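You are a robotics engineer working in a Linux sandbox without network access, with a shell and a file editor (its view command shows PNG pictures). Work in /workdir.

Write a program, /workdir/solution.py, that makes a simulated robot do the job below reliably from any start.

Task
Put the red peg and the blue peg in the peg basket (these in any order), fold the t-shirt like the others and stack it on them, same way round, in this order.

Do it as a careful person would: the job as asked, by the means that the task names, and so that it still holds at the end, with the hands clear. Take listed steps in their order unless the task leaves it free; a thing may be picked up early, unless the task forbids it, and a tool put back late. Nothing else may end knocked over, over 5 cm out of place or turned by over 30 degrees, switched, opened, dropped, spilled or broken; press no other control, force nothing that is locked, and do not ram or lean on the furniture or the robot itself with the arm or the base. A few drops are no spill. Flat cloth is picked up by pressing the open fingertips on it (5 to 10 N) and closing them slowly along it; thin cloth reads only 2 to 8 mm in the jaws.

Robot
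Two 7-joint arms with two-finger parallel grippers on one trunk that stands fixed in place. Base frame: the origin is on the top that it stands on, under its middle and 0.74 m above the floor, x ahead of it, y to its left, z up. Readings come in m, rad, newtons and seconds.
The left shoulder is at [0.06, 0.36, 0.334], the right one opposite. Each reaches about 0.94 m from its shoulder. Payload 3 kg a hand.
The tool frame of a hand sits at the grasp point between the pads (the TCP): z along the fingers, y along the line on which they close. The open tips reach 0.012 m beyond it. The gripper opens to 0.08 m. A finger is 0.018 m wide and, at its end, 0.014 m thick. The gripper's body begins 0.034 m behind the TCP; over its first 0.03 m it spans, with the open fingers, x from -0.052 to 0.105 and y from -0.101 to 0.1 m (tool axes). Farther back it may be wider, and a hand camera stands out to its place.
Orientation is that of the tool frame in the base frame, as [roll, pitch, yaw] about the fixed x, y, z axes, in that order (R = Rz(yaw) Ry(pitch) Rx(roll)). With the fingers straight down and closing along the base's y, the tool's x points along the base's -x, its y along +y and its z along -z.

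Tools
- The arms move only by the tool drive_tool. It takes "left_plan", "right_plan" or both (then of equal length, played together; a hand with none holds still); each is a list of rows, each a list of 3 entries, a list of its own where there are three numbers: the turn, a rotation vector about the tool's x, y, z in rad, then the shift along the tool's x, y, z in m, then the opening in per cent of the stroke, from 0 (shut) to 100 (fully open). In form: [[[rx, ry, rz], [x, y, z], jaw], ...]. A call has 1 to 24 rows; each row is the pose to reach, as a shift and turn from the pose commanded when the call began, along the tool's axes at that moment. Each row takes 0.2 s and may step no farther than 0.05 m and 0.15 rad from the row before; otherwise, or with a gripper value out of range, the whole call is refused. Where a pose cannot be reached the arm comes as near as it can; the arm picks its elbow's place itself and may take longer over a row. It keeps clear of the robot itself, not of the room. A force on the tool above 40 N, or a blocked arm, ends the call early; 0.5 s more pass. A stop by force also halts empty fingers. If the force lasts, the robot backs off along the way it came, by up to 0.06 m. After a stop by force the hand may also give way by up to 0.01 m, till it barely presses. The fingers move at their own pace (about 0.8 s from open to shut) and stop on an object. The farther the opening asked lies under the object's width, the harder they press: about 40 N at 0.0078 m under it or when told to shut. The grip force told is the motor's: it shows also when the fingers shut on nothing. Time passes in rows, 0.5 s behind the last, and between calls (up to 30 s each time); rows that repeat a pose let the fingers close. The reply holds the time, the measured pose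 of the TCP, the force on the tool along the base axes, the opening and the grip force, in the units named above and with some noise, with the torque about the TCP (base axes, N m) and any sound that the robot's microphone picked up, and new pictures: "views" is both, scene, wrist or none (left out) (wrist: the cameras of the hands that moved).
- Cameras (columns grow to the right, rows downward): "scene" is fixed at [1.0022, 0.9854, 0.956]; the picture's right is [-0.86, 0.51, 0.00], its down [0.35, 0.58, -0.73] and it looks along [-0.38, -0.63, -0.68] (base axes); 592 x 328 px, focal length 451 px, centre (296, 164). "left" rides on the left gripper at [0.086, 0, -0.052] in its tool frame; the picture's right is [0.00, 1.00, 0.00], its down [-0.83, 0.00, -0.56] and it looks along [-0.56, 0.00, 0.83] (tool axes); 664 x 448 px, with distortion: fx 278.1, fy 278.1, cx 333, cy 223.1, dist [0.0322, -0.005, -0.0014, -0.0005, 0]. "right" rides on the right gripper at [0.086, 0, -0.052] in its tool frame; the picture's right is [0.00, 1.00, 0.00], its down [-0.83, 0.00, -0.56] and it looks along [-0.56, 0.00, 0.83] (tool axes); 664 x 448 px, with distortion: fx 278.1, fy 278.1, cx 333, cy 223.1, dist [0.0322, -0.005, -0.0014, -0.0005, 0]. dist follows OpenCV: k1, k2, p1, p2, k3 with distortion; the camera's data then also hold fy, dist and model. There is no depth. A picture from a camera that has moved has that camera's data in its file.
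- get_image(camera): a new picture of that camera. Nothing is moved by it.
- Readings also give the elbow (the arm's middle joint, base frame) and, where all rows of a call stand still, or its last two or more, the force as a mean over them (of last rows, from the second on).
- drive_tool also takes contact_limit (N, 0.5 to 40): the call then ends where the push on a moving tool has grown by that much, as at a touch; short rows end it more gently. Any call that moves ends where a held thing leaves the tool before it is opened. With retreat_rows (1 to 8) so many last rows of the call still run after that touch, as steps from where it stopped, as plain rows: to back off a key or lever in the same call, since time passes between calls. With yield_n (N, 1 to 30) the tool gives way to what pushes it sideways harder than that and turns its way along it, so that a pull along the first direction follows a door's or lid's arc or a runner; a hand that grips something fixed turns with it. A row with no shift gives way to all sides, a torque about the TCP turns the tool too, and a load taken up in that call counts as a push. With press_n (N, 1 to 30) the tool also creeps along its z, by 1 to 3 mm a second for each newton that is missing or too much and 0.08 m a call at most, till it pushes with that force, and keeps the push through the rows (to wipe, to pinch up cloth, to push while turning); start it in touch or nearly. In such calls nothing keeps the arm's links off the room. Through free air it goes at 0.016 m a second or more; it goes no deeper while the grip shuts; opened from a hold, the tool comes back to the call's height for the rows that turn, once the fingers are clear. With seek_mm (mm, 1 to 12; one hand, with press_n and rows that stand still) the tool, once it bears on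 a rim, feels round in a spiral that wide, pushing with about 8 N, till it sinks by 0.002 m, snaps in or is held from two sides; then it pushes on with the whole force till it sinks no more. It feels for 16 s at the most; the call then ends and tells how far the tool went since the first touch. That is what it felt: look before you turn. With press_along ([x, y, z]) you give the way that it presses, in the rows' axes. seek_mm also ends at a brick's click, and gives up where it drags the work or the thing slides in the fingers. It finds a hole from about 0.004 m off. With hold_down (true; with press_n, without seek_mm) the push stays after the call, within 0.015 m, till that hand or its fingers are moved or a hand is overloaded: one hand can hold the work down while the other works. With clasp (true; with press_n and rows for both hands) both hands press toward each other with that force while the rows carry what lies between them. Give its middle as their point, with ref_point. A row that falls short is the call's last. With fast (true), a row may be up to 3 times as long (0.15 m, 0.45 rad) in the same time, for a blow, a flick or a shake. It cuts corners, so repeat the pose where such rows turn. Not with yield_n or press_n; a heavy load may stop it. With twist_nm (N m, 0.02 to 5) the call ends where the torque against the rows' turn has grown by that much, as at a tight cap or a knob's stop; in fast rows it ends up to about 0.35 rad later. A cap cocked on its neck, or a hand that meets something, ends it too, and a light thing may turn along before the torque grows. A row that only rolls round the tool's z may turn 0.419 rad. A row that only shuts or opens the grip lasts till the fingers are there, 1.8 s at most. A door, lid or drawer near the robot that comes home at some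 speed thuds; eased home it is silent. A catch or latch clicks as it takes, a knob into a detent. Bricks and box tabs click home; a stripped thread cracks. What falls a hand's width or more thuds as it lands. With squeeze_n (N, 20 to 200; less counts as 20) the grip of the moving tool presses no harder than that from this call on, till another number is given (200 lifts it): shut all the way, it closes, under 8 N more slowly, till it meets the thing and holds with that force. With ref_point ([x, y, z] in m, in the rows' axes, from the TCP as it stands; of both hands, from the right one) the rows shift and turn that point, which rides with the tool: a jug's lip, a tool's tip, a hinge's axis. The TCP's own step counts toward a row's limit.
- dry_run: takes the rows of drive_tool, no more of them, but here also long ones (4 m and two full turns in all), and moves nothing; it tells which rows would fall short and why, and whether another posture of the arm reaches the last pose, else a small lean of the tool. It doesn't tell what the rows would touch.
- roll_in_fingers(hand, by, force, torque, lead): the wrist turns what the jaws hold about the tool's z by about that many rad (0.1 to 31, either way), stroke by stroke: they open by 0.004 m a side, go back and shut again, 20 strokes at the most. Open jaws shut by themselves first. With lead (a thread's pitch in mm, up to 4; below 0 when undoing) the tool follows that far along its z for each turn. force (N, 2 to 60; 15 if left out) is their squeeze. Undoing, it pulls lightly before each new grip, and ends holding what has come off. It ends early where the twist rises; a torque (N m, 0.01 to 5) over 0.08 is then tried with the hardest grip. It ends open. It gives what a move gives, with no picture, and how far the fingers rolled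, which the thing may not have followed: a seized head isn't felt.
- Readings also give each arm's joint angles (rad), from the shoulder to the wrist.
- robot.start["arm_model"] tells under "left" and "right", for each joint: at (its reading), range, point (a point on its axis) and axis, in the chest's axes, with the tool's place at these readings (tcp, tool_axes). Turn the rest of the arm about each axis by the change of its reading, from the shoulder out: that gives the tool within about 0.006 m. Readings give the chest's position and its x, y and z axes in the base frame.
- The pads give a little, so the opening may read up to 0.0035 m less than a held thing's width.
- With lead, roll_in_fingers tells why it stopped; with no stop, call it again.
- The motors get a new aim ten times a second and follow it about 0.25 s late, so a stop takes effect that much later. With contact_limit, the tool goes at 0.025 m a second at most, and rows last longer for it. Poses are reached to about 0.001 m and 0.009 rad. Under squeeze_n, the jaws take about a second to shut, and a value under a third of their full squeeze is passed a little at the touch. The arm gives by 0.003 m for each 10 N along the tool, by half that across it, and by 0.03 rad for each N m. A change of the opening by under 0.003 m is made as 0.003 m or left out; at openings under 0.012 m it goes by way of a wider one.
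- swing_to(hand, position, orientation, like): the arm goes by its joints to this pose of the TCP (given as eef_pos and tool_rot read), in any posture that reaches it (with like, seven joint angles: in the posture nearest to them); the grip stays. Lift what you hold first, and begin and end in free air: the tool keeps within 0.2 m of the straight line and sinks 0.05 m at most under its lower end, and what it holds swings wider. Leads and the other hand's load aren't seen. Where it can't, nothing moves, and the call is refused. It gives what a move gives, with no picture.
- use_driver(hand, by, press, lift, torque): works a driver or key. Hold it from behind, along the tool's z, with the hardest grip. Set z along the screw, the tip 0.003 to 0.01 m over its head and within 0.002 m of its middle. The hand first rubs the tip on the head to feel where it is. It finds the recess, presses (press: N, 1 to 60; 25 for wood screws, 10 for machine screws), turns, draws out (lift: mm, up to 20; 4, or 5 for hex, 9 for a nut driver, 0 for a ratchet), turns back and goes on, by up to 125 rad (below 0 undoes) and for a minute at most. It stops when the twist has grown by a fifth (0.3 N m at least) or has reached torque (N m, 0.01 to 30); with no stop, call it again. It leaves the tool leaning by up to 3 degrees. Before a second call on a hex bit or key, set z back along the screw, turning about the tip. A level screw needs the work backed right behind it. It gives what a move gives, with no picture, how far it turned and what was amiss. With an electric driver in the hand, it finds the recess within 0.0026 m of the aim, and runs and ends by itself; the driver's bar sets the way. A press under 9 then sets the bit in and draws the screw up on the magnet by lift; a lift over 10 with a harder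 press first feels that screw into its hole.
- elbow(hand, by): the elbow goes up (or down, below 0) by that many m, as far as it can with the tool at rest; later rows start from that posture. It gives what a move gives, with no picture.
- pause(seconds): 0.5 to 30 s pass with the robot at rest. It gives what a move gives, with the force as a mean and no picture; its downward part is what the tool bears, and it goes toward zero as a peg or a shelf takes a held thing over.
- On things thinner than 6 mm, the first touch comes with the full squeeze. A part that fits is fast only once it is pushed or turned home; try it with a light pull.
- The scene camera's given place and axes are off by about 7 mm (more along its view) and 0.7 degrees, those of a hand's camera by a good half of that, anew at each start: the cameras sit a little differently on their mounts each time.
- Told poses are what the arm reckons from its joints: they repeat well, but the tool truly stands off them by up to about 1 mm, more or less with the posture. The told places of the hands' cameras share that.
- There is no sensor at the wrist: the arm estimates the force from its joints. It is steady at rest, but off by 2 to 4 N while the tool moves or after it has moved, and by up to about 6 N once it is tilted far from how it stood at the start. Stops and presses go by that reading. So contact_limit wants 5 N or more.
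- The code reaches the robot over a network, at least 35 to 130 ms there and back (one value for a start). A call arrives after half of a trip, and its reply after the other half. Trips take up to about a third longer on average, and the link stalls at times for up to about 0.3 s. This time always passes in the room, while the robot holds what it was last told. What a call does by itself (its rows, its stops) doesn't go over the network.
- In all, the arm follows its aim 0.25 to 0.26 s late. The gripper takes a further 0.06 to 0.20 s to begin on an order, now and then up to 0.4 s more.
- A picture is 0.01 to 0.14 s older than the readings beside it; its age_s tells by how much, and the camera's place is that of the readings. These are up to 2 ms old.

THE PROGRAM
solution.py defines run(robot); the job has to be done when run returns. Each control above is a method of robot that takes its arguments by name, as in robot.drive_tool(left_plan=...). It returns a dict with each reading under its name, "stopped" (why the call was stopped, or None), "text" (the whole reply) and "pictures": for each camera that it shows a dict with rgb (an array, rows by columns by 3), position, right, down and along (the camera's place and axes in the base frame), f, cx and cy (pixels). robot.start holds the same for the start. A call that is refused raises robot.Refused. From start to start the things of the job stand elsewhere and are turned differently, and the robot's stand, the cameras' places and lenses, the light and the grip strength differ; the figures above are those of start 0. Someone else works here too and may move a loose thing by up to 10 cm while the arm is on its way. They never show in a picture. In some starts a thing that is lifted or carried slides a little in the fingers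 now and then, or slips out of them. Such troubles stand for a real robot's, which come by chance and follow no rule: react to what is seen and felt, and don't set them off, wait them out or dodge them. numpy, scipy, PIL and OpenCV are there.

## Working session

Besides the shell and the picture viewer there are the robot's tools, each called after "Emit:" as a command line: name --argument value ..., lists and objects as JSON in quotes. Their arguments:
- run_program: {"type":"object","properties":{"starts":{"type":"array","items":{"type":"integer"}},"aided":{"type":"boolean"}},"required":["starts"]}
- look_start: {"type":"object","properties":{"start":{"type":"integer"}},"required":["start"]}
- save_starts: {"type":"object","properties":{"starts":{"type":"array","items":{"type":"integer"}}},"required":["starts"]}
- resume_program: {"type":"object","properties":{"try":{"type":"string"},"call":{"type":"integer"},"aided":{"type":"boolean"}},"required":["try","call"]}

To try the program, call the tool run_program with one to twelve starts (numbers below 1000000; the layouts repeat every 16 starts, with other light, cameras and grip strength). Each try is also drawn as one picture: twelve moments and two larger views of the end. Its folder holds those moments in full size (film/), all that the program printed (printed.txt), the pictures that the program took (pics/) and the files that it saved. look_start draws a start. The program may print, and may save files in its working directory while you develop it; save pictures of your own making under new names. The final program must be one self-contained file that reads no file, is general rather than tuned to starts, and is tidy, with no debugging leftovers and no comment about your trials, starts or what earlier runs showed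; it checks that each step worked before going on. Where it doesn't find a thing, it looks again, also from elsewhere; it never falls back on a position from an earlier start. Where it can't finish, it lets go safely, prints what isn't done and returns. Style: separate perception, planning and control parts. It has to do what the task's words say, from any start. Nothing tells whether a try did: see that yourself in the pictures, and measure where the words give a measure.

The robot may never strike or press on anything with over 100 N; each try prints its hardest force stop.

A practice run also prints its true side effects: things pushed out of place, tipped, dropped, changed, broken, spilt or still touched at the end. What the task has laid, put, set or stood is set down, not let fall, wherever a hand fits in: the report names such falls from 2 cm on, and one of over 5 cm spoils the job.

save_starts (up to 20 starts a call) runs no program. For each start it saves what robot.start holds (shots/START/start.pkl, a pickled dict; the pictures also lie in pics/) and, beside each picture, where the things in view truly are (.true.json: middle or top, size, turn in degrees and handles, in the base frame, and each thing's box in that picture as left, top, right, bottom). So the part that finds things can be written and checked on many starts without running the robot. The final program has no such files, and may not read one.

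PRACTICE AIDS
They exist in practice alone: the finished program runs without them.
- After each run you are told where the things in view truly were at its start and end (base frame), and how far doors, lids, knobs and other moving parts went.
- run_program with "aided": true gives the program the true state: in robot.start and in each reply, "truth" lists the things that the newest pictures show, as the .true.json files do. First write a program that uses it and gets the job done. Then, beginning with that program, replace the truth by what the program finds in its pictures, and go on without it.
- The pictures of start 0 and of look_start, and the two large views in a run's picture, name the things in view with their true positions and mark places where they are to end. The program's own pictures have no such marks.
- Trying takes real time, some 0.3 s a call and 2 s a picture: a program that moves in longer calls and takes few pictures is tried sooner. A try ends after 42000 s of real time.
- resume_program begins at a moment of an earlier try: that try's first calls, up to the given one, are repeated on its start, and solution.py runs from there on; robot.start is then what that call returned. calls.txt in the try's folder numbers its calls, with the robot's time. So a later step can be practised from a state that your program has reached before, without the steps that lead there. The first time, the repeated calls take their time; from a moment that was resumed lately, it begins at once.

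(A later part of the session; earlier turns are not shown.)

View /workdir/view/hands0.png

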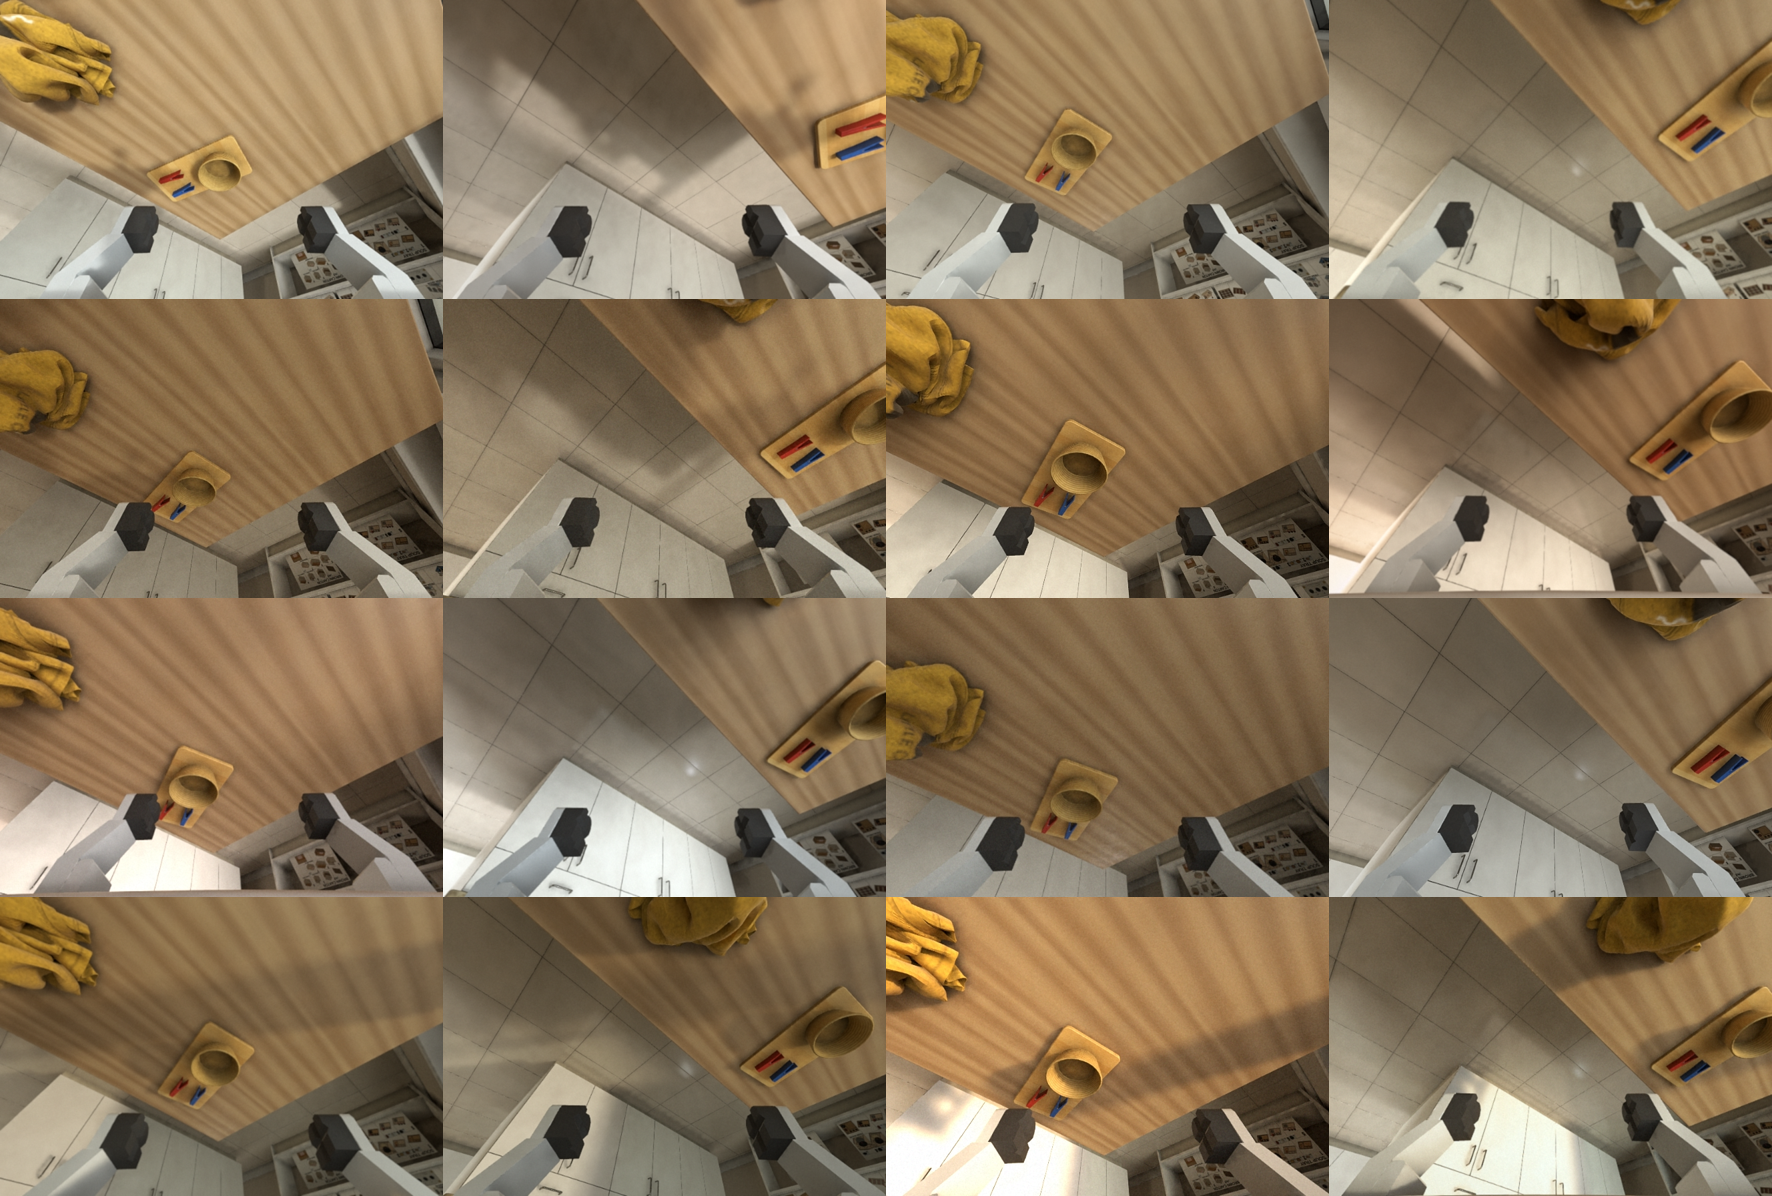

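Emit:
look_start --start 6

```text
time_s: 0.0
left_eef_pos: [0.4882, 0.461, 0.3339]
left_tool_rot: [3.141, 0.0, 3.141]
left_ft_force: [0.0, 0.0, 0.0]
left_moment: [0.0, 0.0, 0.0]
left_opening: 0.0799
left_finger_force: 0.1
left_joint angles: [-0.23, -0.323, -0.002, 2.412, 0.0, 1.052, -0.232]
left_elbow: [0.0378, 0.3552, 0.6601]
right_eef_pos: [0.5544, 0.0594, 0.3582]
right_tool_rot: [3.141, 0.002, -3.141]
right_ft_force: [0.0, 0.0, 0.0]
right_moment: [0.0, 0.0, 0.0]
right_opening: 0.0799
right_finger_force: 0.1
right_joint angles: [0.627, 0.293, 0.089, 1.613, -0.028, 1.236, 0.721]
right_elbow: [0.193, -0.254, 0.6129]
chest position: [0.0001, -0.0001, 0.334]
chest axes: [[1.0, 0.0002, 0.0], [-0.0002, 1.0, 0.0], [0.0, 0.0, 1.0]]
pictures: runs/002_start6/pics/000_scene.png, runs/002_start6/pics/000_right.png, runs/002_start6/pics/000_left.png
```

View /workdir/runs/002_start6/pics/000_scene.png

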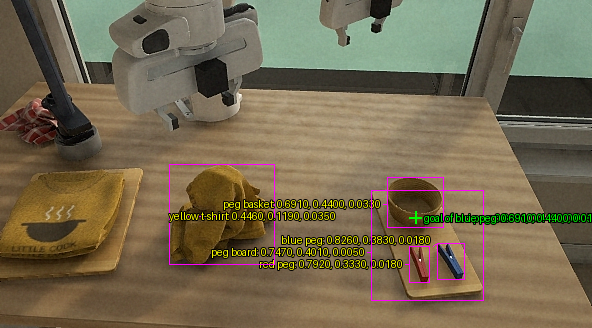

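```bash
cd /workdir; mkdir -p dev; cat > dev/vis.py <<'EOF'
import numpy as np, cv2, json, pickle
from PIL import Image
def project(pic, P):
    P=np.asarray(P,float); d=P-np.asarray(pic['position'])
    z=d@np.asarray(pic['along']); x=(d@np.asarray(pic['right']))/z; y=(d@np.asarray(pic['down']))/z
    if pic.get('dist') is not None:
        k1,k2,p1,p2,k3=pic['dist']; r2=np.minimum(x*x+y*y,4.0); g=1+k1*r2+k2*r2*r2+k3*r2**3
        x,y=x*g+2*p1*x*y+p2*(r2+2*x*x), y*g+p1*(r2+2*y*y)+2*p2*x*y
    u=pic['f']*x+pic['cx']; v=pic.get('fy',pic['f'])*y+pic['cy']
    return np.stack([np.where(z>0.01,u,-1e4),np.where(z>0.01,v,-1e4)],-1)
def load(path):
    p=json.load(open(path.replace('.png','.json'))); p['rgb']=np.array(Image.open(path).convert('RGB')); return p
def top(pic,x0=-0.4,x1=1.2,y0=-0.6,y1=1.1,res=0.002,z=0.0,grid=True):
    # x up, y left
    xs=np.arange(x1,x0,-res); ys=np.arange(y1,y0,-res)
    X,Y=np.meshgrid(xs,ys,indexing='ij')
    uv=project(pic,np.stack([X,Y,np.full_like(X,z)],-1)).astype(np.float32)
    im=cv2.remap(pic['rgb'],uv[...,0],uv[...,1],cv2.INTER_LINEAR)
    if grid:
        for x in np.arange(np.ceil(x0*10),x1*10+.01)/10:
            r=int((x1-x)/res); cv2.putText(im,f'{x:.1f}',(2,r+4),0,0.35,(0,255,255),1)
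            for y in np.arange(np.ceil(y0*10),y1*10+.01)/10:
                c=int((y1-y)/res); cv2.circle(im,(c,r),1,(0,255,255),-1)
        for y in np.arange(np.ceil(y0*10),y1*10+.01)/10:
            cv2.putText(im,f'{y:.1f}',(int((y1-y)/res)-10,10),0,0.35,(0,255,255),1)
    return im
def sheet(ims,cols,path,scale=1):
    ims=[cv2.resize(np.ascontiguousarray(i),None,fx=scale,fy=scale,interpolation=cv2.INTER_AREA if scale<1 else cv2.INTER_CUBIC) if scale!=1 else i for i in ims]
    h=max(i.shape[0] for i in ims); w=max(i.shape[1] for i in ims); rows=-(-len(ims)//cols)
    W=np.zeros((h*rows,w*cols,3),np.uint8)
    for k,i in enumerate(ims):
        if i.ndim==2: i=np.dstack([i]*3)
        W[(k//cols)*h:(k//cols)*h+i.shape[0],(k%cols)*w:(k%cols)*w+i.shape[1]]=i
    Image.fromarray(W).save(path)
EOF
python3 -c "
import sys; sys.path.insert(0,'dev')
from vis import *
sheet([top(load(f'shots/{i}/pics/000_scene.png'),res=0.0025) for i in (4,8,10,6)],2,'view/top.png')
"
```

```text
(no output)
```

View /workdir/view/top.png

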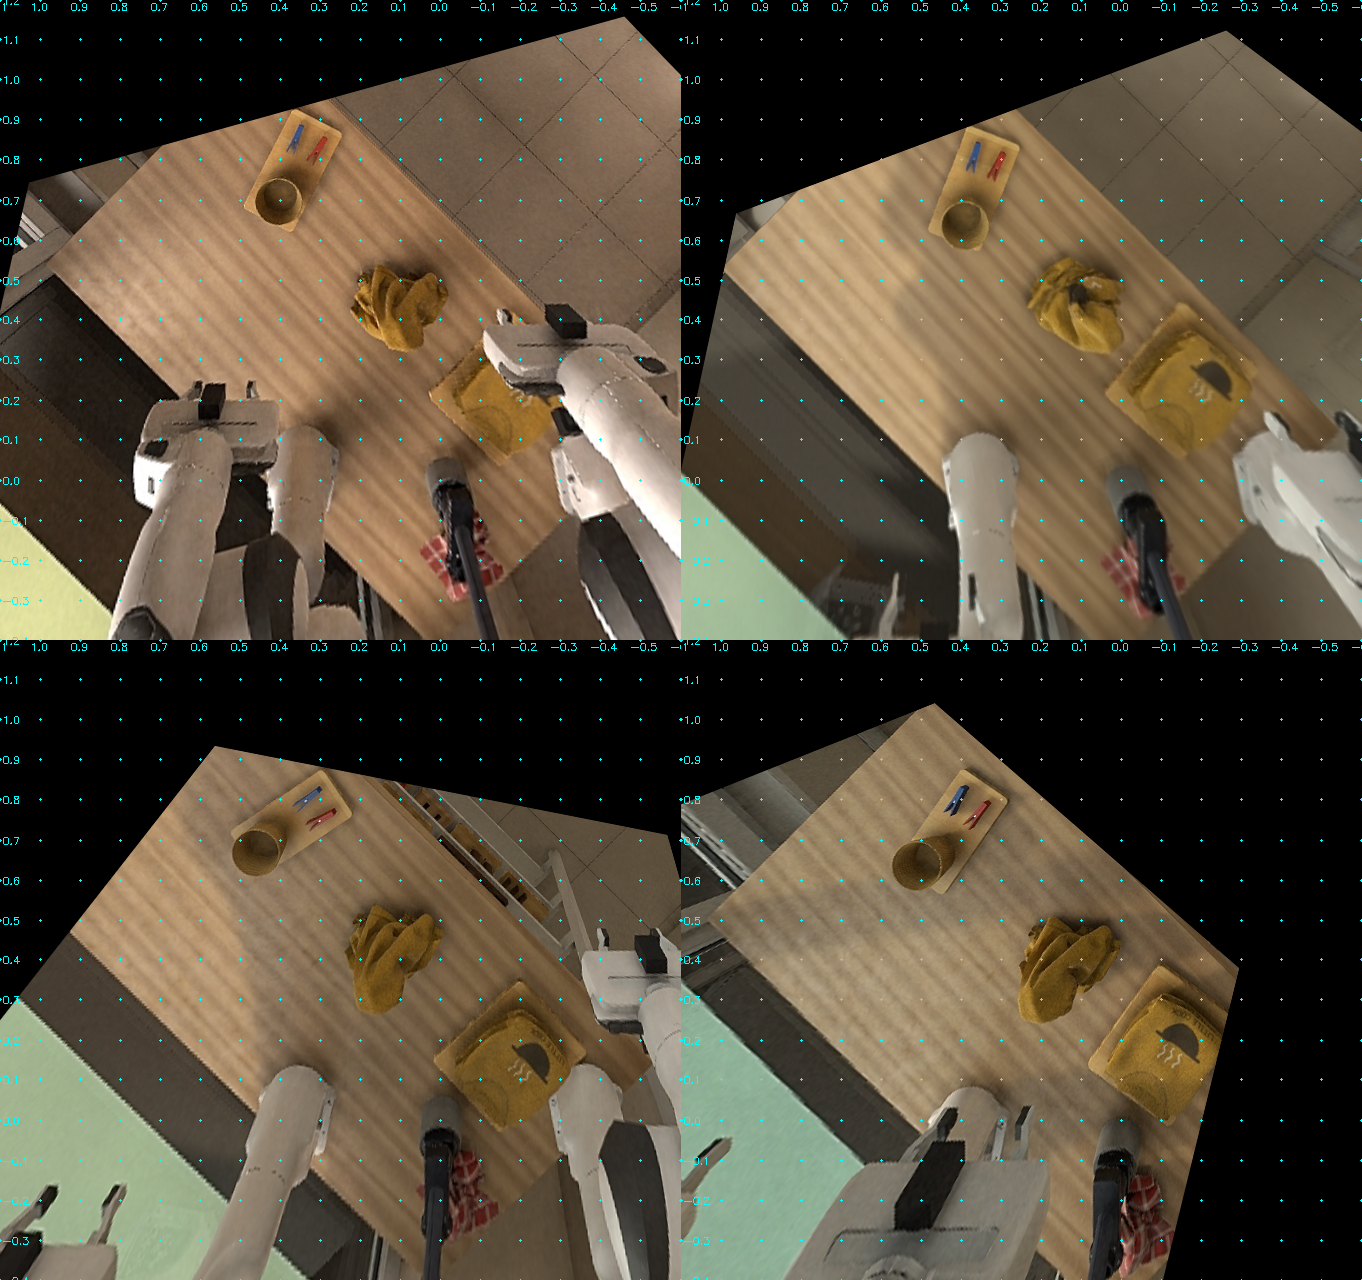

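```bash
cd /workdir; cat > dev/base.py <<'EOF'
import time
import numpy as np
import cv2
from scipy.spatial.transform import Rotation as Rot

HANDS=('left','right')
UP=np.array([0.,0.,1.])
def unit(v):
    v=np.asarray(v,float); return v/(np.linalg.norm(v)+1e-12)
def rotvec(v): return Rot.from_rotvec(v).as_matrix()
def logrot(R): return Rot.from_matrix(R).as_rotvec()
def down(phi,tilt=0.0,side=0.0):
    """tool down; camera looks toward phi; tilt>0 points the fingers toward phi"""
    c,s=np.cos(phi),np.sin(phi)
    R=np.array([[-c,-s,0],[-s,c,0],[0,0,-1.]])
    return R@rotvec([0,-tilt,0])@rotvec([side,0,0])
def frame(z,y):
    z=unit(z); y=unit(np.asarray(y,float)-z*np.dot(y,z)); return np.column_stack([np.cross(y,z),y,z])
CAM_AT=np.array([0.086,0,-0.052]); CAM_R=np.array([[0,1,0],[-0.8268,0,-0.5625],[-0.5625,0,0.8268]]).T
def cam_pose(eye,target,right):
    z=unit(np.asarray(target,float)-eye); x=unit(np.asarray(right,float)-z*np.dot(right,z))
    C=np.column_stack([x,np.cross(z,x),z]); R=Rot.from_matrix(C@CAM_R.T).as_matrix()
    return np.asarray(eye)-R@CAM_AT,R

class Kin:
    def __init__(s,m,chest):
        s.at=np.array(m['at']); s.rng=np.array(m['range']); s.pt=np.array(m['point'])+chest
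        s.ax=np.array([unit(a) for a in m['axis']]); s.tcp=np.array(m['tcp'])+chest
        s.R=Rot.from_matrix(np.array(m['tool_axes']).T).as_matrix()
    def fk(s,q):
        R=np.eye(3); t=np.zeros(3); pts=[]; axs=[]
        Q=Rot.from_rotvec(s.ax*(q-s.at)[:,None]).as_matrix()
        for i in range(7):
            pts.append(R@s.pt[i]+t); axs.append(R@s.ax[i])
            t=t+R@(s.pt[i]-Q[i]@s.pt[i]); R=R@Q[i]
        return R@s.tcp+t,R@s.R,np.array(pts),np.array(axs)
    def ik(s,p,R,q,n=60,margin=0.05):
        q=np.array(q,float); lo=s.rng[:,0]+margin; hi=s.rng[:,1]-margin
        for k in range(n):
            pp,RR,pts,axs=s.fk(q)
            e=np.r_[p-pp,0.3*logrot(R@RR.T)]
            if np.linalg.norm(e)<5e-4: break
            J=np.vstack([np.cross(axs,pp-pts).T,0.3*axs.T])
            free=np.ones(7,bool)
            for _ in range(3):
                Jf=J*free
                dq=Jf.T@np.linalg.solve(Jf@Jf.T+1e-3*np.eye(6),e)
                bad=((q<=lo)&(dq<0))|((q>=hi)&(dq>0))
                if not bad.any(): break
                free&=~bad
            q=np.clip(q+dq*min(1,0.4/(np.abs(dq).max()+1e-9)),lo,hi)
        return q,np.linalg.norm(e)

class Bot:
    def __init__(s,robot):
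        s.r=robot; s.st=dict(robot.start); s.n=0
        s.jaw={h:min(100.,max(0.,s.st[h+'_opening']/0.0008)) for h in HANDS}
        for h in HANDS:
            if s.st[h+'_finger_force']>5: s.jaw[h]=0.
        s.verbose=True
    def upd(s,rep,what=''):
        s.st.update(rep); s.n+=1
        if s.verbose:
            print(s.n,what,'t=%.1f'%rep.get('time_s',-1),'stop:',rep.get('stopped'),*[f"{h[0]}:{np.round(s.pos(h),3)} F{np.round(s.st[h+'_ft_force'],1)} o{s.st[h+'_opening']:.4f}" for h in HANDS])
        return rep
    def pos(s,h): return np.array(s.st[h+'_eef_pos'],float)
    def rot(s,h): return Rot.from_euler('xyz',s.st[h+'_tool_rot']).as_matrix()
    def q(s,h): return np.array(s.st[h+'_joint angles'],float)
    def play(s,paths,what='',**kw):
        """paths: hand -> list of (p,R,jaw) absolute"""
        n=max(len(v) for v in paths.values()); rep=None
        k=-(-n//24); size=-(-n//k)
        views=kw.pop('views',None)
        for a in range(0,n,size):
            args={}
            for h,path in paths.items():
                path=list(path)+[path[-1]]*(n-len(path))
                p0,R0=(s.pos(h),s.rot(h)) if a==0 else path[a-1][:2]
                args[h+'_plan']=[[logrot(R0.T@R).tolist(),(R0.T@(np.asarray(p)-p0)).tolist(),float(j)] for p,R,j in path[a:a+size]]
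                s.jaw[h]=path[min(n,a+size)-1][2]
            if views and a+size>=n: args['views']=views
            rep=s.upd(s.r.drive_tool(**args,**kw),what)
            if rep['stopped']:
                print('   ',rep['text'][:300].replace('\n',' | ')); break
        return rep
    def go(s,what='',step=0.045,turn=0.14,hold=0,**kw):
        """left=/right= : (p,R,jaw) or list of those; None keeps"""
        goals={h:kw.pop(h) for h in HANDS if h in kw}
        goals={h:(g if isinstance(g,list) else [g]) for h,g in goals.items()}
        cur={h:(s.pos(h),s.rot(h),s.jaw[h]) for h in goals}; paths={h:[] for h in goals}
        for i in range(max(len(g) for g in goals.values())):
            nxt={}
            for h,g in goals.items():
                w=tuple(g[min(i,len(g)-1)]); w=w+(None,)*(3-len(w))
                nxt[h]=tuple(c if x is None else x for c,x in zip(cur[h],w))
            n=max(1,*[int(np.ceil(max(np.linalg.norm(nxt[h][0]-cur[h][0])/step,np.linalg.norm(logrot(cur[h][1].T@nxt[h][1]))/turn)-1e-6)) for h in goals])
            for h in goals:
                (p0,R0,j0),(p1,R1,j1)=cur[h],nxt[h]; w=logrot(R0.T@R1); p1=np.asarray(p1,float)
                paths[h]+=[(p0+(p1-p0)*t,R0@rotvec(w*t),j1) for t in np.arange(1,n+1)/n]
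                cur[h]=(p1,R1,j1)
        for h in goals: paths[h]+=[paths[h][-1]]*hold
        return s.play(paths,what,**kw)
    def grip(s,h,jaw,**kw): return s.play({h:[(s.pos(h),s.rot(h),jaw)]},'grip',**kw)
    def look(s,cam):
        rep=s.upd(s.r.get_image(camera=cam),'look '+cam); return rep['pictures'][cam]
    def swing(s,h,p,R,like=None):
        kw={} if like is None else {'like':[float(x) for x in like]}
        return s.upd(s.r.swing_to(hand=h,position=[float(x) for x in p],orientation=Rot.from_matrix(R).as_euler('xyz').tolist(),**kw),'swing '+h)
    def pause(s,t): return s.upd(s.r.pause(seconds=t),'pause')
    def truth(s):
        for t in s.st.get('truth',[]) if isinstance(s.st.get('truth'),list) else s.st.get('truth',{}).get('things',[]):
            if 'shirt' in t['name']: print('    T',{k:v for k,v in t.items() if k!='box'})
EOF
cat > dev/mk.sh <<'EOF'
#!/bin/bash
cd /workdir; cat dev/base.py "$@" > solution.py; python3 -m py_compile solution.py
EOF
chmod +x dev/mk.sh
cat > dev/e1.py <<'EOF'
def run(robot):
    b=Bot(robot); print(robot.start.get('truth'))
    t0=time.time()
    b.go(left=([0.5,0.45,0.4],down(0)),right=([0.35,-0.35,0.35],down(0)))
    p,R=cam_pose(np.array([0.24,-0.1,0.40]),[0.25,-0.1,0],[-0.7,0.7,0])
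    print(p,R)
    b.go(right=(p,R)); b.look('right'); b.truth()
    b.go(right=([0.45,-0.25,0.35],down(0)))
    b.go(left=([0.46,0.12,0.25],down(-0.5)),views='both'); b.truth()
    b.go(left=([0.46,0.12,0.07],),step=0.03)
    b.grip('left',0)
    b.go(left=([0.46,0.12,0.3],),views='both'); b.truth()
    b.go(left=([0.5,0.1,0.6],),views='both'); b.truth()
    p,R=cam_pose(np.array([0.45,-0.4,0.35]),[0.5,0.1,0.33],[-1,0,0])
    print(p,R)
    print(robot.dry_run(right_plan=[[logrot(b.rot('right').T@R).tolist(),(b.rot('right').T@(p-b.pos('right'))).tolist(),100]])['text'])
    print(b.st['text'])
    print(time.time()-t0)
EOF
dev/mk.sh dev/e1.py
```

```text
(no output)
```

Emit:
run_program --starts '[6]' --aided true

```text
start 6: the program ran to its end; ended at 21 s after 10 calls; force stops 0; side effects: tee is still touched; picture: runs/003_start6/film.png
truly, at the start (base frame, m): red peg middle [0.792, 0.333, 0.018], turned 51.0 degrees; peg basket top [0.691, 0.44, 0.015], turned -125.0 degrees; blue peg middle [0.826, 0.383, 0.018], turned 60.0 degrees; yellow t-shirt middle [0.446, 0.119, 0.035], its own corners (two of the hem, then the upper outer ends) [[0.5, 0.059, 0.002], [0.434, 0.1, 0.001], [0.504, 0.201, 0.001], [0.438, 0.025, 0.003]], the middle of its top edge [0.419, 0.221, 0.002], 17% lying open; peg basket middle [0.691, 0.44, 0.033], turned -125.0 degrees; peg board middle [0.747, 0.401, 0.005], turned 55.0 degrees
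truly, at the end (base frame, m): red peg middle [0.792, 0.333, 0.018], turned 51.0 degrees; peg basket top [0.691, 0.44, 0.015], turned -125.0 degrees; blue peg middle [0.826, 0.383, 0.018], turned 60.0 degrees; yellow t-shirt middle [0.494, 0.097, 0.488], its own corners (two of the hem, then the upper outer ends) [[0.555, 0.07, 0.437], [0.497, 0.097, 0.489], [0.423, 0.146, 0.338], [0.551, 0.038, 0.36]], the middle of its top edge [0.457, 0.1, 0.365], 11% lying open; folded yellow t-shirt middle [0.236, -0.112, 0.041], turned 55.0 degrees; folded yellow t-shirt middle [0.22, -0.112, 0.02], turned 52.0 degrees; shirt board middle [0.23, -0.111, 0.005], turned 54.0 degrees
orners': [[0.513, 0.091, 0.137], [0.455, 0.117, 0.19], [0.384, 0.171, 0.042], [0.509, 0.047, 0.061]], 'lies_open': 0.12, 'neck': [0.413, 0.122, 0.066]}
    T {'name': 'folded yellow t-shirt', 'centre': [0.236, -0.112, 0.041], 'size': [0.215, 0.244, 0.021], 'yaw': 55.0, 'tilt': 0, 'foot_top_z': [0.031, 0.051]}
    T {'name': 'folded yellow t-shirt', 'centre': [0.22, -0.112, 0.02], 'size': [0.215, 0.244, 0.021], 'yaw': 52.0, 'tilt': 0, 'foot_top_z': [0.008, 0.032]}
    T {'name': 'shirt board', 'centre': [0.23, -0.111, 0.005], 'size': [0.25, 0.3, 0.01], 'yaw': 54.0, 'tilt': 0, 'foot_top_z': [0.0, 0.01]}
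9  t=21.2 stop: None l:[0.5   0.101 0.6  ] F[-0.5  1.8 -1.9] o0.0079 r:[ 0.45  -0.248  0.35 ] F[0.3 0.3 1.5] o0.0799
    T {'name': 'yellow t-shirt', 'centre': [0.494, 0.097, 0.488], 'corners': [[0.58, 0.022, 0.445], [0.593, 0.09, 0.473], [0.422, 0.171, 0.436], [0.44, 0.048, 0.387]], 'top_z': 0.625, 'own_corners': [[0.554, 0.07, 0.437], [0.496, 0.097, 0.489], [0.425, 0.144, 0.338], [0.547, 0.036, 0.359]], 'lies_open': 0.11, 'neck': [0.458, 0.099, 0.365]}
    T {'name': 'folded yellow t-shirt', 'centre': [0.236, -0.112, 0.041], 'size': [0.215, 0.244, 0.021], 'yaw': 55.0, 'tilt': 0, 'foot_top_z': [0.031, 0.051]}
    T {'name': 'folded yellow t-shirt', 'centre': [0.22, -0.112, 0.02], 'size': [0.215, 0.244, 0.021], 'yaw': 52.0, 'tilt': 0, 'foot_top_z': [0.008, 0.032]}
    T {'name': 'shirt board', 'centre': [0.23, -0.111, 0.005], 'size': [0.25, 0.3, 0.01], 'yaw': 54.0, 'tilt': 0, 'foot_top_z': [0.0, 0.01]}
[ 0.4590843  -0.30748412  0.38818754] [[-0.05592644 -0.99504506  0.0822044 ]
 [-0.59230986  0.09934555  0.79956206]
 [-0.80376692 -0.00397382 -0.59493104]]
every row is in reach
time_s: 21.2
left_eef_pos: [0.5003, 0.1009, 0.5995]
left_tool_rot: [3.141, -0.002, 2.643]
left_ft_force: [-0.5, 1.8, -1.9]
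left_moment: [-0.23, -0.11, 0.07]
left_opening: 0.0079
left_finger_force: 33.8
left_joint angles: [0.127, -0.072, 0.379, 1.452, 0.028, 1.758, 0.012]
left_elbow: [0.1091, 0.3229, 0.6549]
right_eef_pos: [0.45, -0.2484, 0.3502]
right_tool_rot: [-3.14, -0.005, -3.14]
right_ft_force: [0.3, 0.3, 1.5]
right_moment: [-0.07, -0.02, -0.1]
right_opening: 0.0799
right_finger_force: 0.2
right_joint angles: [0.438, -0.45, -0.145, 2.478, -0.072, 1.117, 0.337]
right_elbow: [0.0071, -0.398, 0.6539]
left joints allow a turn about the tool's z of: [3.665, -2.094]
chest position: [0.0001, -0.0001, 0.334]
chest axes: [[1.0, 0.0, 0.0], [0.0, 1.0, 0.0], [0.0, 0.0, 1.0]]
81.47802114486694
```

```bash
cd /workdir; ls -R runs/003_start6; cat runs/003_start6/calls.txt | cut -c1-200; python3 -c "
import sys,glob; sys.path.insert(0,'dev')
from vis import *
f=sorted(glob.glob('runs/003_start6/pics/*.png')); print(f)
sheet([load(x)['rgb'] for x in f if '000_' not in x],2,'view/a.png')
"
```

```text
runs/003_start6:
calls.txt
film
film.png
pics
printed.txt
solution.py

runs/003_start6/film:
00_0s.png
01_6s.png
02_6s.png
03_12s.png
04_12s.png
05_17s.png
06_17s.png
07_19s.png
08_19s.png
09_21s.png
10_21s.png
11_21s.png

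runs/003_start6/pics:
000_left.json
000_left.png
000_right.json
000_right.png
000_scene.json
000_scene.png
004_right.json
004_right.png
006_left.json
006_left.png
006_scene.json
006_scene.png
010_left.json
010_left.png
010_scene.json
010_scene.png
011_left.json
011_left.png
011_scene.json
011_scene.png
1 2.9 s drive_tool
2 5.7 s drive_tool
3 5.7 s get_image
4 8.4 s drive_tool
5 11.6 s drive_tool
6 13.6 s drive_tool
7 17.3 s drive_tool
8 19.0 s drive_tool
9 21.2 s drive_tool
10 21.3 s dry_run
['runs/003_start6/pics/000_left.png', 'runs/003_start6/pics/000_right.png', 'runs/003_start6/pics/000_scene.png', 'runs/003_start6/pics/004_right.png', 'runs/003_start6/pics/006_left.png', 'runs/003_start6/pics/006_scene.png', 'runs/003_start6/pics/010_left.png', 'runs/003_start6/pics/010_scene.png', 'runs/003_start6/pics/011_left.png', 'runs/003_start6/pics/011_scene.png']
```

View /workdir/view/a.png

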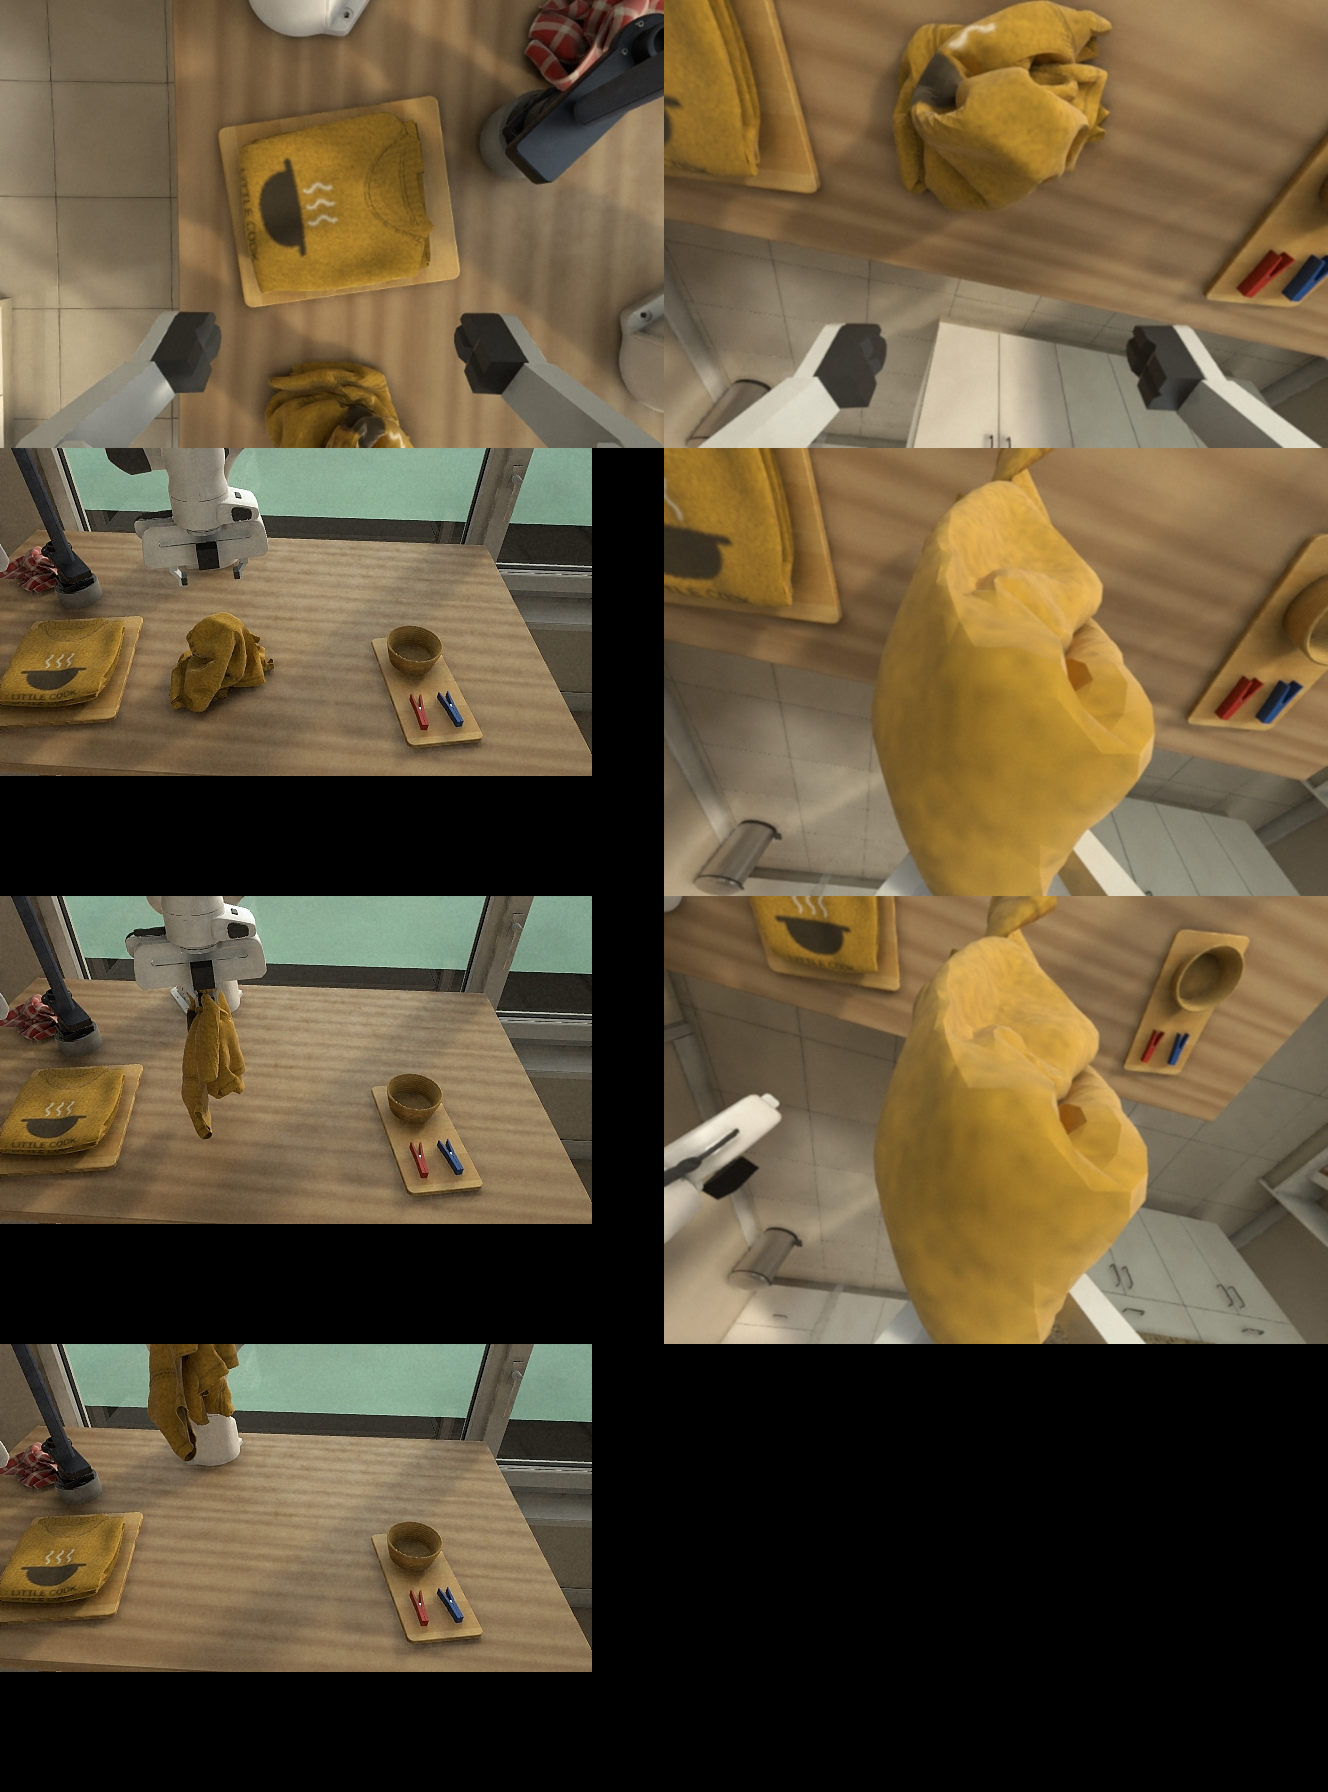

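View /workdir/runs/003_start6/film.png

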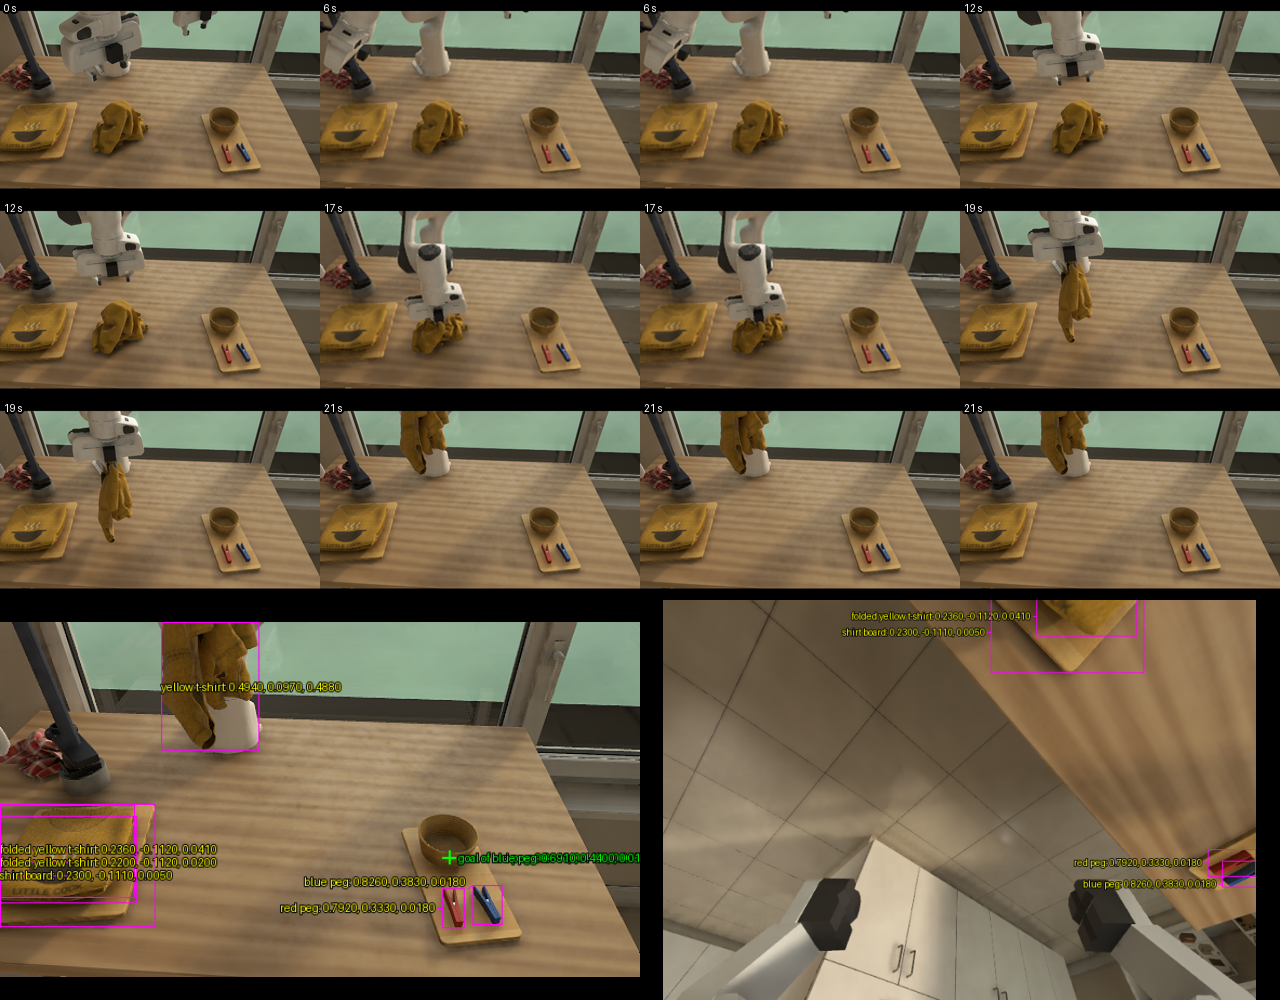

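```bash
cd /workdir; cat >> dev/base.py <<'EOF'
    def shirt(s):
        T=s.st.get('truth',[]); T=T if isinstance(T,list) else T.get('things',[])
        for t in T:
            if t['name']=='yellow t-shirt':
                print('    T',t['own_corners'],t['neck'],t['lies_open']); s.last=t; return t
        return s.last
EOF
cat > dev/e2.py <<'EOF'
def run(robot):
    b=Bot(robot); t0=time.time()
    b.go(left=([0.48,0.2,0.6],))
    p,R=cam_pose(np.array([0.45,-0.3,0.42]),[0.48,0.2,0.35],[-1,0,0])
    b.go(right=(p,R),views='both'); t=b.shirt()
    tip=np.array(min(t['own_corners'][2:],key=lambda c:c[2]))
    R=frame([0,1,-0.25],[-1,0,0])
    b.go(right=(tip+[0,-0.1,0.02],R),views='both'); t=b.shirt()
    b.go(right=(tip+[0,0.005,0.012],R),views='both',step=0.03); t=b.shirt()
    b.grip('right',0,views='both')
    b.go(left=([0.42,0.3,0.45],))
    b.grip('left',100)
    b.go(left=([0.42,0.45,0.5],),right=([0.48,0.1,0.7],),views='both'); b.shirt()
    print(time.time()-t0)
EOF
dev/mk.sh dev/e2.py; cat > dev/pics.py <<'EOF'
import sys,glob,os; sys.path.insert(0,'/workdir/dev')
from vis import *
run=sorted(glob.glob('/workdir/runs/%s*'%sys.argv[1]))[0]
pat=sys.argv[2] if len(sys.argv)>2 else ''
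sc=float(sys.argv[3]) if len(sys.argv)>3 else 0.6
import re
f=[x for x in sorted(glob.glob(run+'/pics/*.png')) if '000_' not in os.path.basename(x) and re.search(pat,os.path.basename(x))]
ims=[]
for x in f:
    im=np.array(Image.open(x).convert('RGB')); cv2.putText(im,os.path.basename(x)[:-4],(5,25),0,0.8,(0,255,255),2); ims.append(im)
print(len(ims))
sheet(ims,max(1,int(1400/(664*sc))),'/workdir/view/a.png',sc)
EOF
```

```text
(no output)
```

Emit:
resume_program --try "003_start6" --call 9 --aided true

```text
start 6: the program ran to its end; ended at 39 s after 8 calls; force stops 0; side effects: tee is still touched; picture: runs/004_start6/film.png
truly, at the start (base frame, m): red peg middle [0.792, 0.333, 0.018], turned 51.0 degrees; peg basket top [0.691, 0.44, 0.015], turned -125.0 degrees; blue peg middle [0.826, 0.383, 0.018], turned 60.0 degrees; yellow t-shirt middle [0.446, 0.119, 0.035], its own corners (two of the hem, then the upper outer ends) [[0.5, 0.059, 0.002], [0.434, 0.1, 0.001], [0.504, 0.201, 0.001], [0.438, 0.025, 0.003]], the middle of its top edge [0.419, 0.221, 0.002], 17% lying open; peg basket middle [0.691, 0.44, 0.033], turned -125.0 degrees; peg board middle [0.747, 0.401, 0.005], turned 55.0 degrees
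truly, at the end (base frame, m): red peg middle [0.792, 0.333, 0.018], turned 51.0 degrees; peg basket top [0.691, 0.44, 0.015], turned -125.0 degrees; blue peg middle [0.826, 0.383, 0.018], turned 60.0 degrees; yellow t-shirt middle [0.506, 0.117, 0.473], its own corners (two of the hem, then the upper outer ends) [[0.57, 0.138, 0.219], [0.526, 0.087, 0.259], [0.462, 0.108, 0.515], [0.47, 0.085, 0.397]], the middle of its top edge [0.497, 0.088, 0.682], 10% lying open
1  t=22.4 stop: None l:[0.48  0.2   0.599] F[-1.2  0.5 -0.2] o0.0079 r:[ 0.45  -0.248  0.35 ] F[-0.3  0.3  1.5] o0.0799
2  t=26.3 stop: None l:[0.48  0.199 0.599] F[-1.3  1.7  0.1] o0.0079 r:[ 0.455 -0.205  0.448] F[ 0.3 -1.9  3.8] o0.0799
    T [[0.533, 0.168, 0.436], [0.476, 0.195, 0.489], [0.403, 0.241, 0.336], [0.524, 0.135, 0.358]] [0.44, 0.199, 0.364] 0.11
3  t=29.6 stop: None l:[0.48  0.199 0.599] F[-2.   1.2  0. ] o0.0079 r:[0.404 0.14  0.357] F[-0.1 -2.3  5.7] o0.0799
    T [[0.532, 0.168, 0.436], [0.476, 0.195, 0.489], [0.402, 0.241, 0.337], [0.524, 0.135, 0.358]] [0.44, 0.199, 0.364] 0.11
4  t=31.0 stop: None l:[0.48  0.199 0.599] F[-1.5  0.6  0.3] o0.0079 r:[0.403 0.224 0.35 ] F[ 0.2 -1.5  5. ] o0.0799
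    T [[0.534, 0.174, 0.436], [0.478, 0.2, 0.49], [0.41, 0.261, 0.338], [0.521, 0.173, 0.354]] [0.443, 0.229, 0.366] 0.1
5 grip t=32.7 stop: None l:[0.48  0.199 0.599] F[-1.2  0.5  0.7] o0.0079 r:[0.403 0.224 0.35 ] F[ 0.2 -1.4  4.9] o0.0019
6  t=34.3 stop: None l:[0.42 0.3  0.45] F[-1.1  0.9  1.8] o0.0079 r:[0.403 0.224 0.35 ] F[ 0.4 -1.3  5.9] o0.0019
7 grip t=35.8 stop: None l:[0.42 0.3  0.45] F[-0.6  1.2  1.7] o0.0799 r:[0.403 0.224 0.35 ] F[ 0.6 -1.1  5.7] o0.0019
8  t=39.0 stop: None l:[0.42 0.45 0.5 ] F[-2.2  0.9  0.2] o0.0799 r:[0.48  0.101 0.7  ] F[ 0.  -2.1  4.6] o0.0019
    T [[0.569, 0.142, 0.219], [0.525, 0.09, 0.258], [0.462, 0.108, 0.515], [0.469, 0.087, 0.397]] [0.497, 0.088, 0.682] 0.1
141.9758427143097
```

```bash
cd /workdir; python3 dev/pics.py 004 '' 0.52
```

```text
13
```

View /workdir/view/a.png

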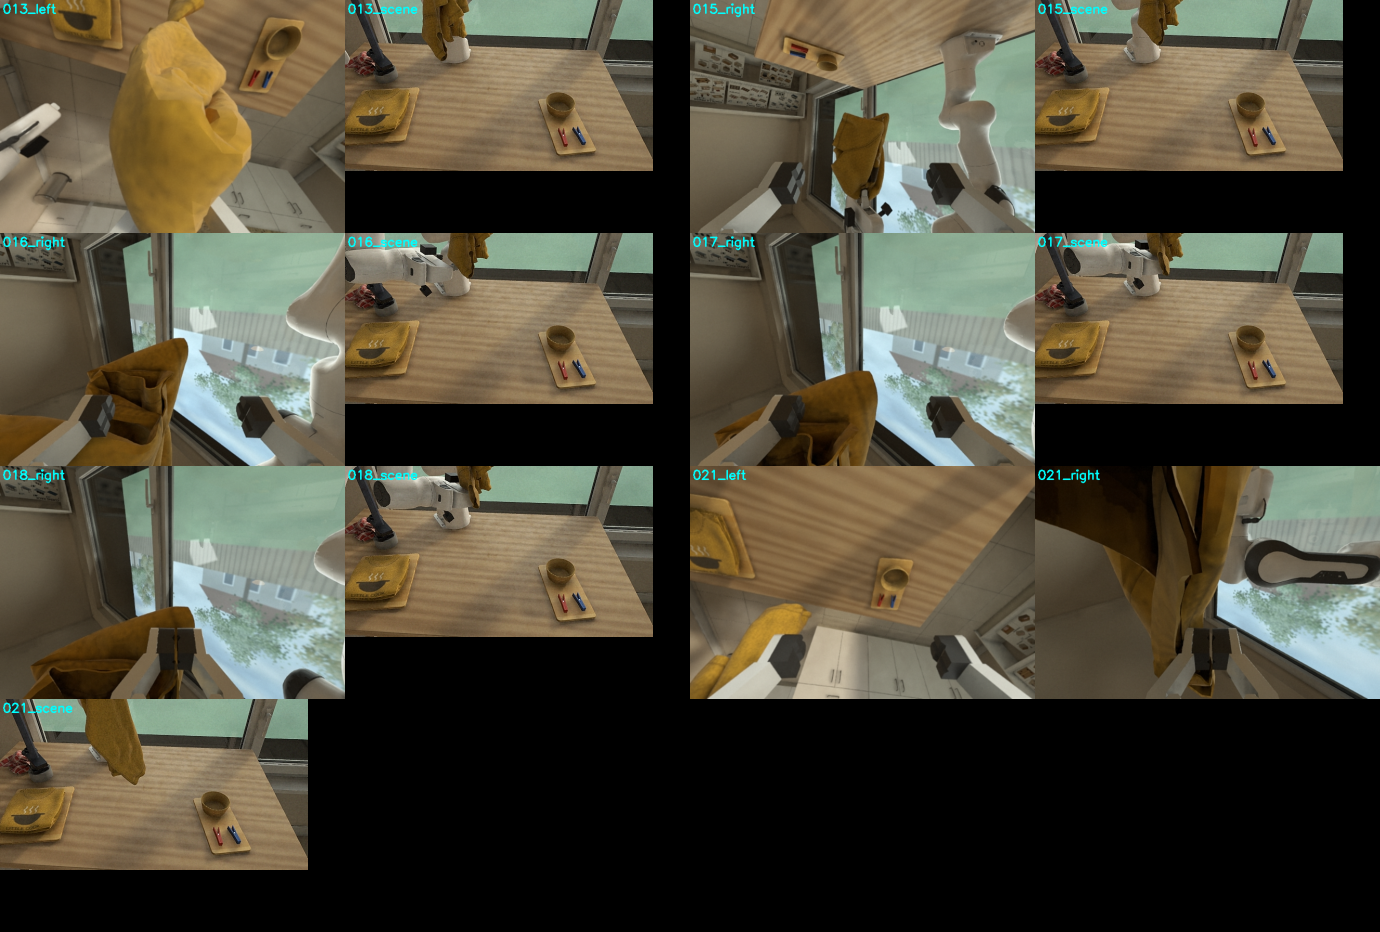

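```bash
cd /workdir; cat > dev/e3.py <<'EOF'
def run(robot):
    b=Bot(robot); t0=time.time()
    b.go(left=([0.4,0.6,0.45],))
    b.go(right=[([0.42,0.33,0.55],),([0.42,0.3,0.45],),([0.45,0.15,0.2],frame([0,1,-1],[-1,0,0])),([0.5,-0.05,0.05],frame([0,0.4,-1],[-1,0,0]))]); b.shirt()
    print(time.time()-t0)
    b.grip('right',100)
    p,R=cam_pose(np.array([0.45,0.15,0.5]),[0.45,0.15,0],[0,1,0])
    b.go(right=[([0.5,-0.1,0.2],),([0.5,-0.3,0.3],)],left=[(None,),(p,R)],views='both'); b.shirt()
    print(time.time()-t0)
EOF
dev/mk.sh dev/e3.py; cat runs/004_start6/calls.txt
```

```text
1 2.9 s drive_tool
2 5.7 s drive_tool
3 5.7 s get_image
4 8.4 s drive_tool
5 11.6 s drive_tool
6 13.6 s drive_tool
7 17.3 s drive_tool
8 19.0 s drive_tool
9 21.2 s drive_tool
10 22.4 s drive_tool
11 26.3 s drive_tool
12 29.6 s drive_tool
13 31.0 s drive_tool
14 32.7 s drive_tool
15 34.3 s drive_tool
16 35.8 s drive_tool
17 39.0 s drive_tool
```

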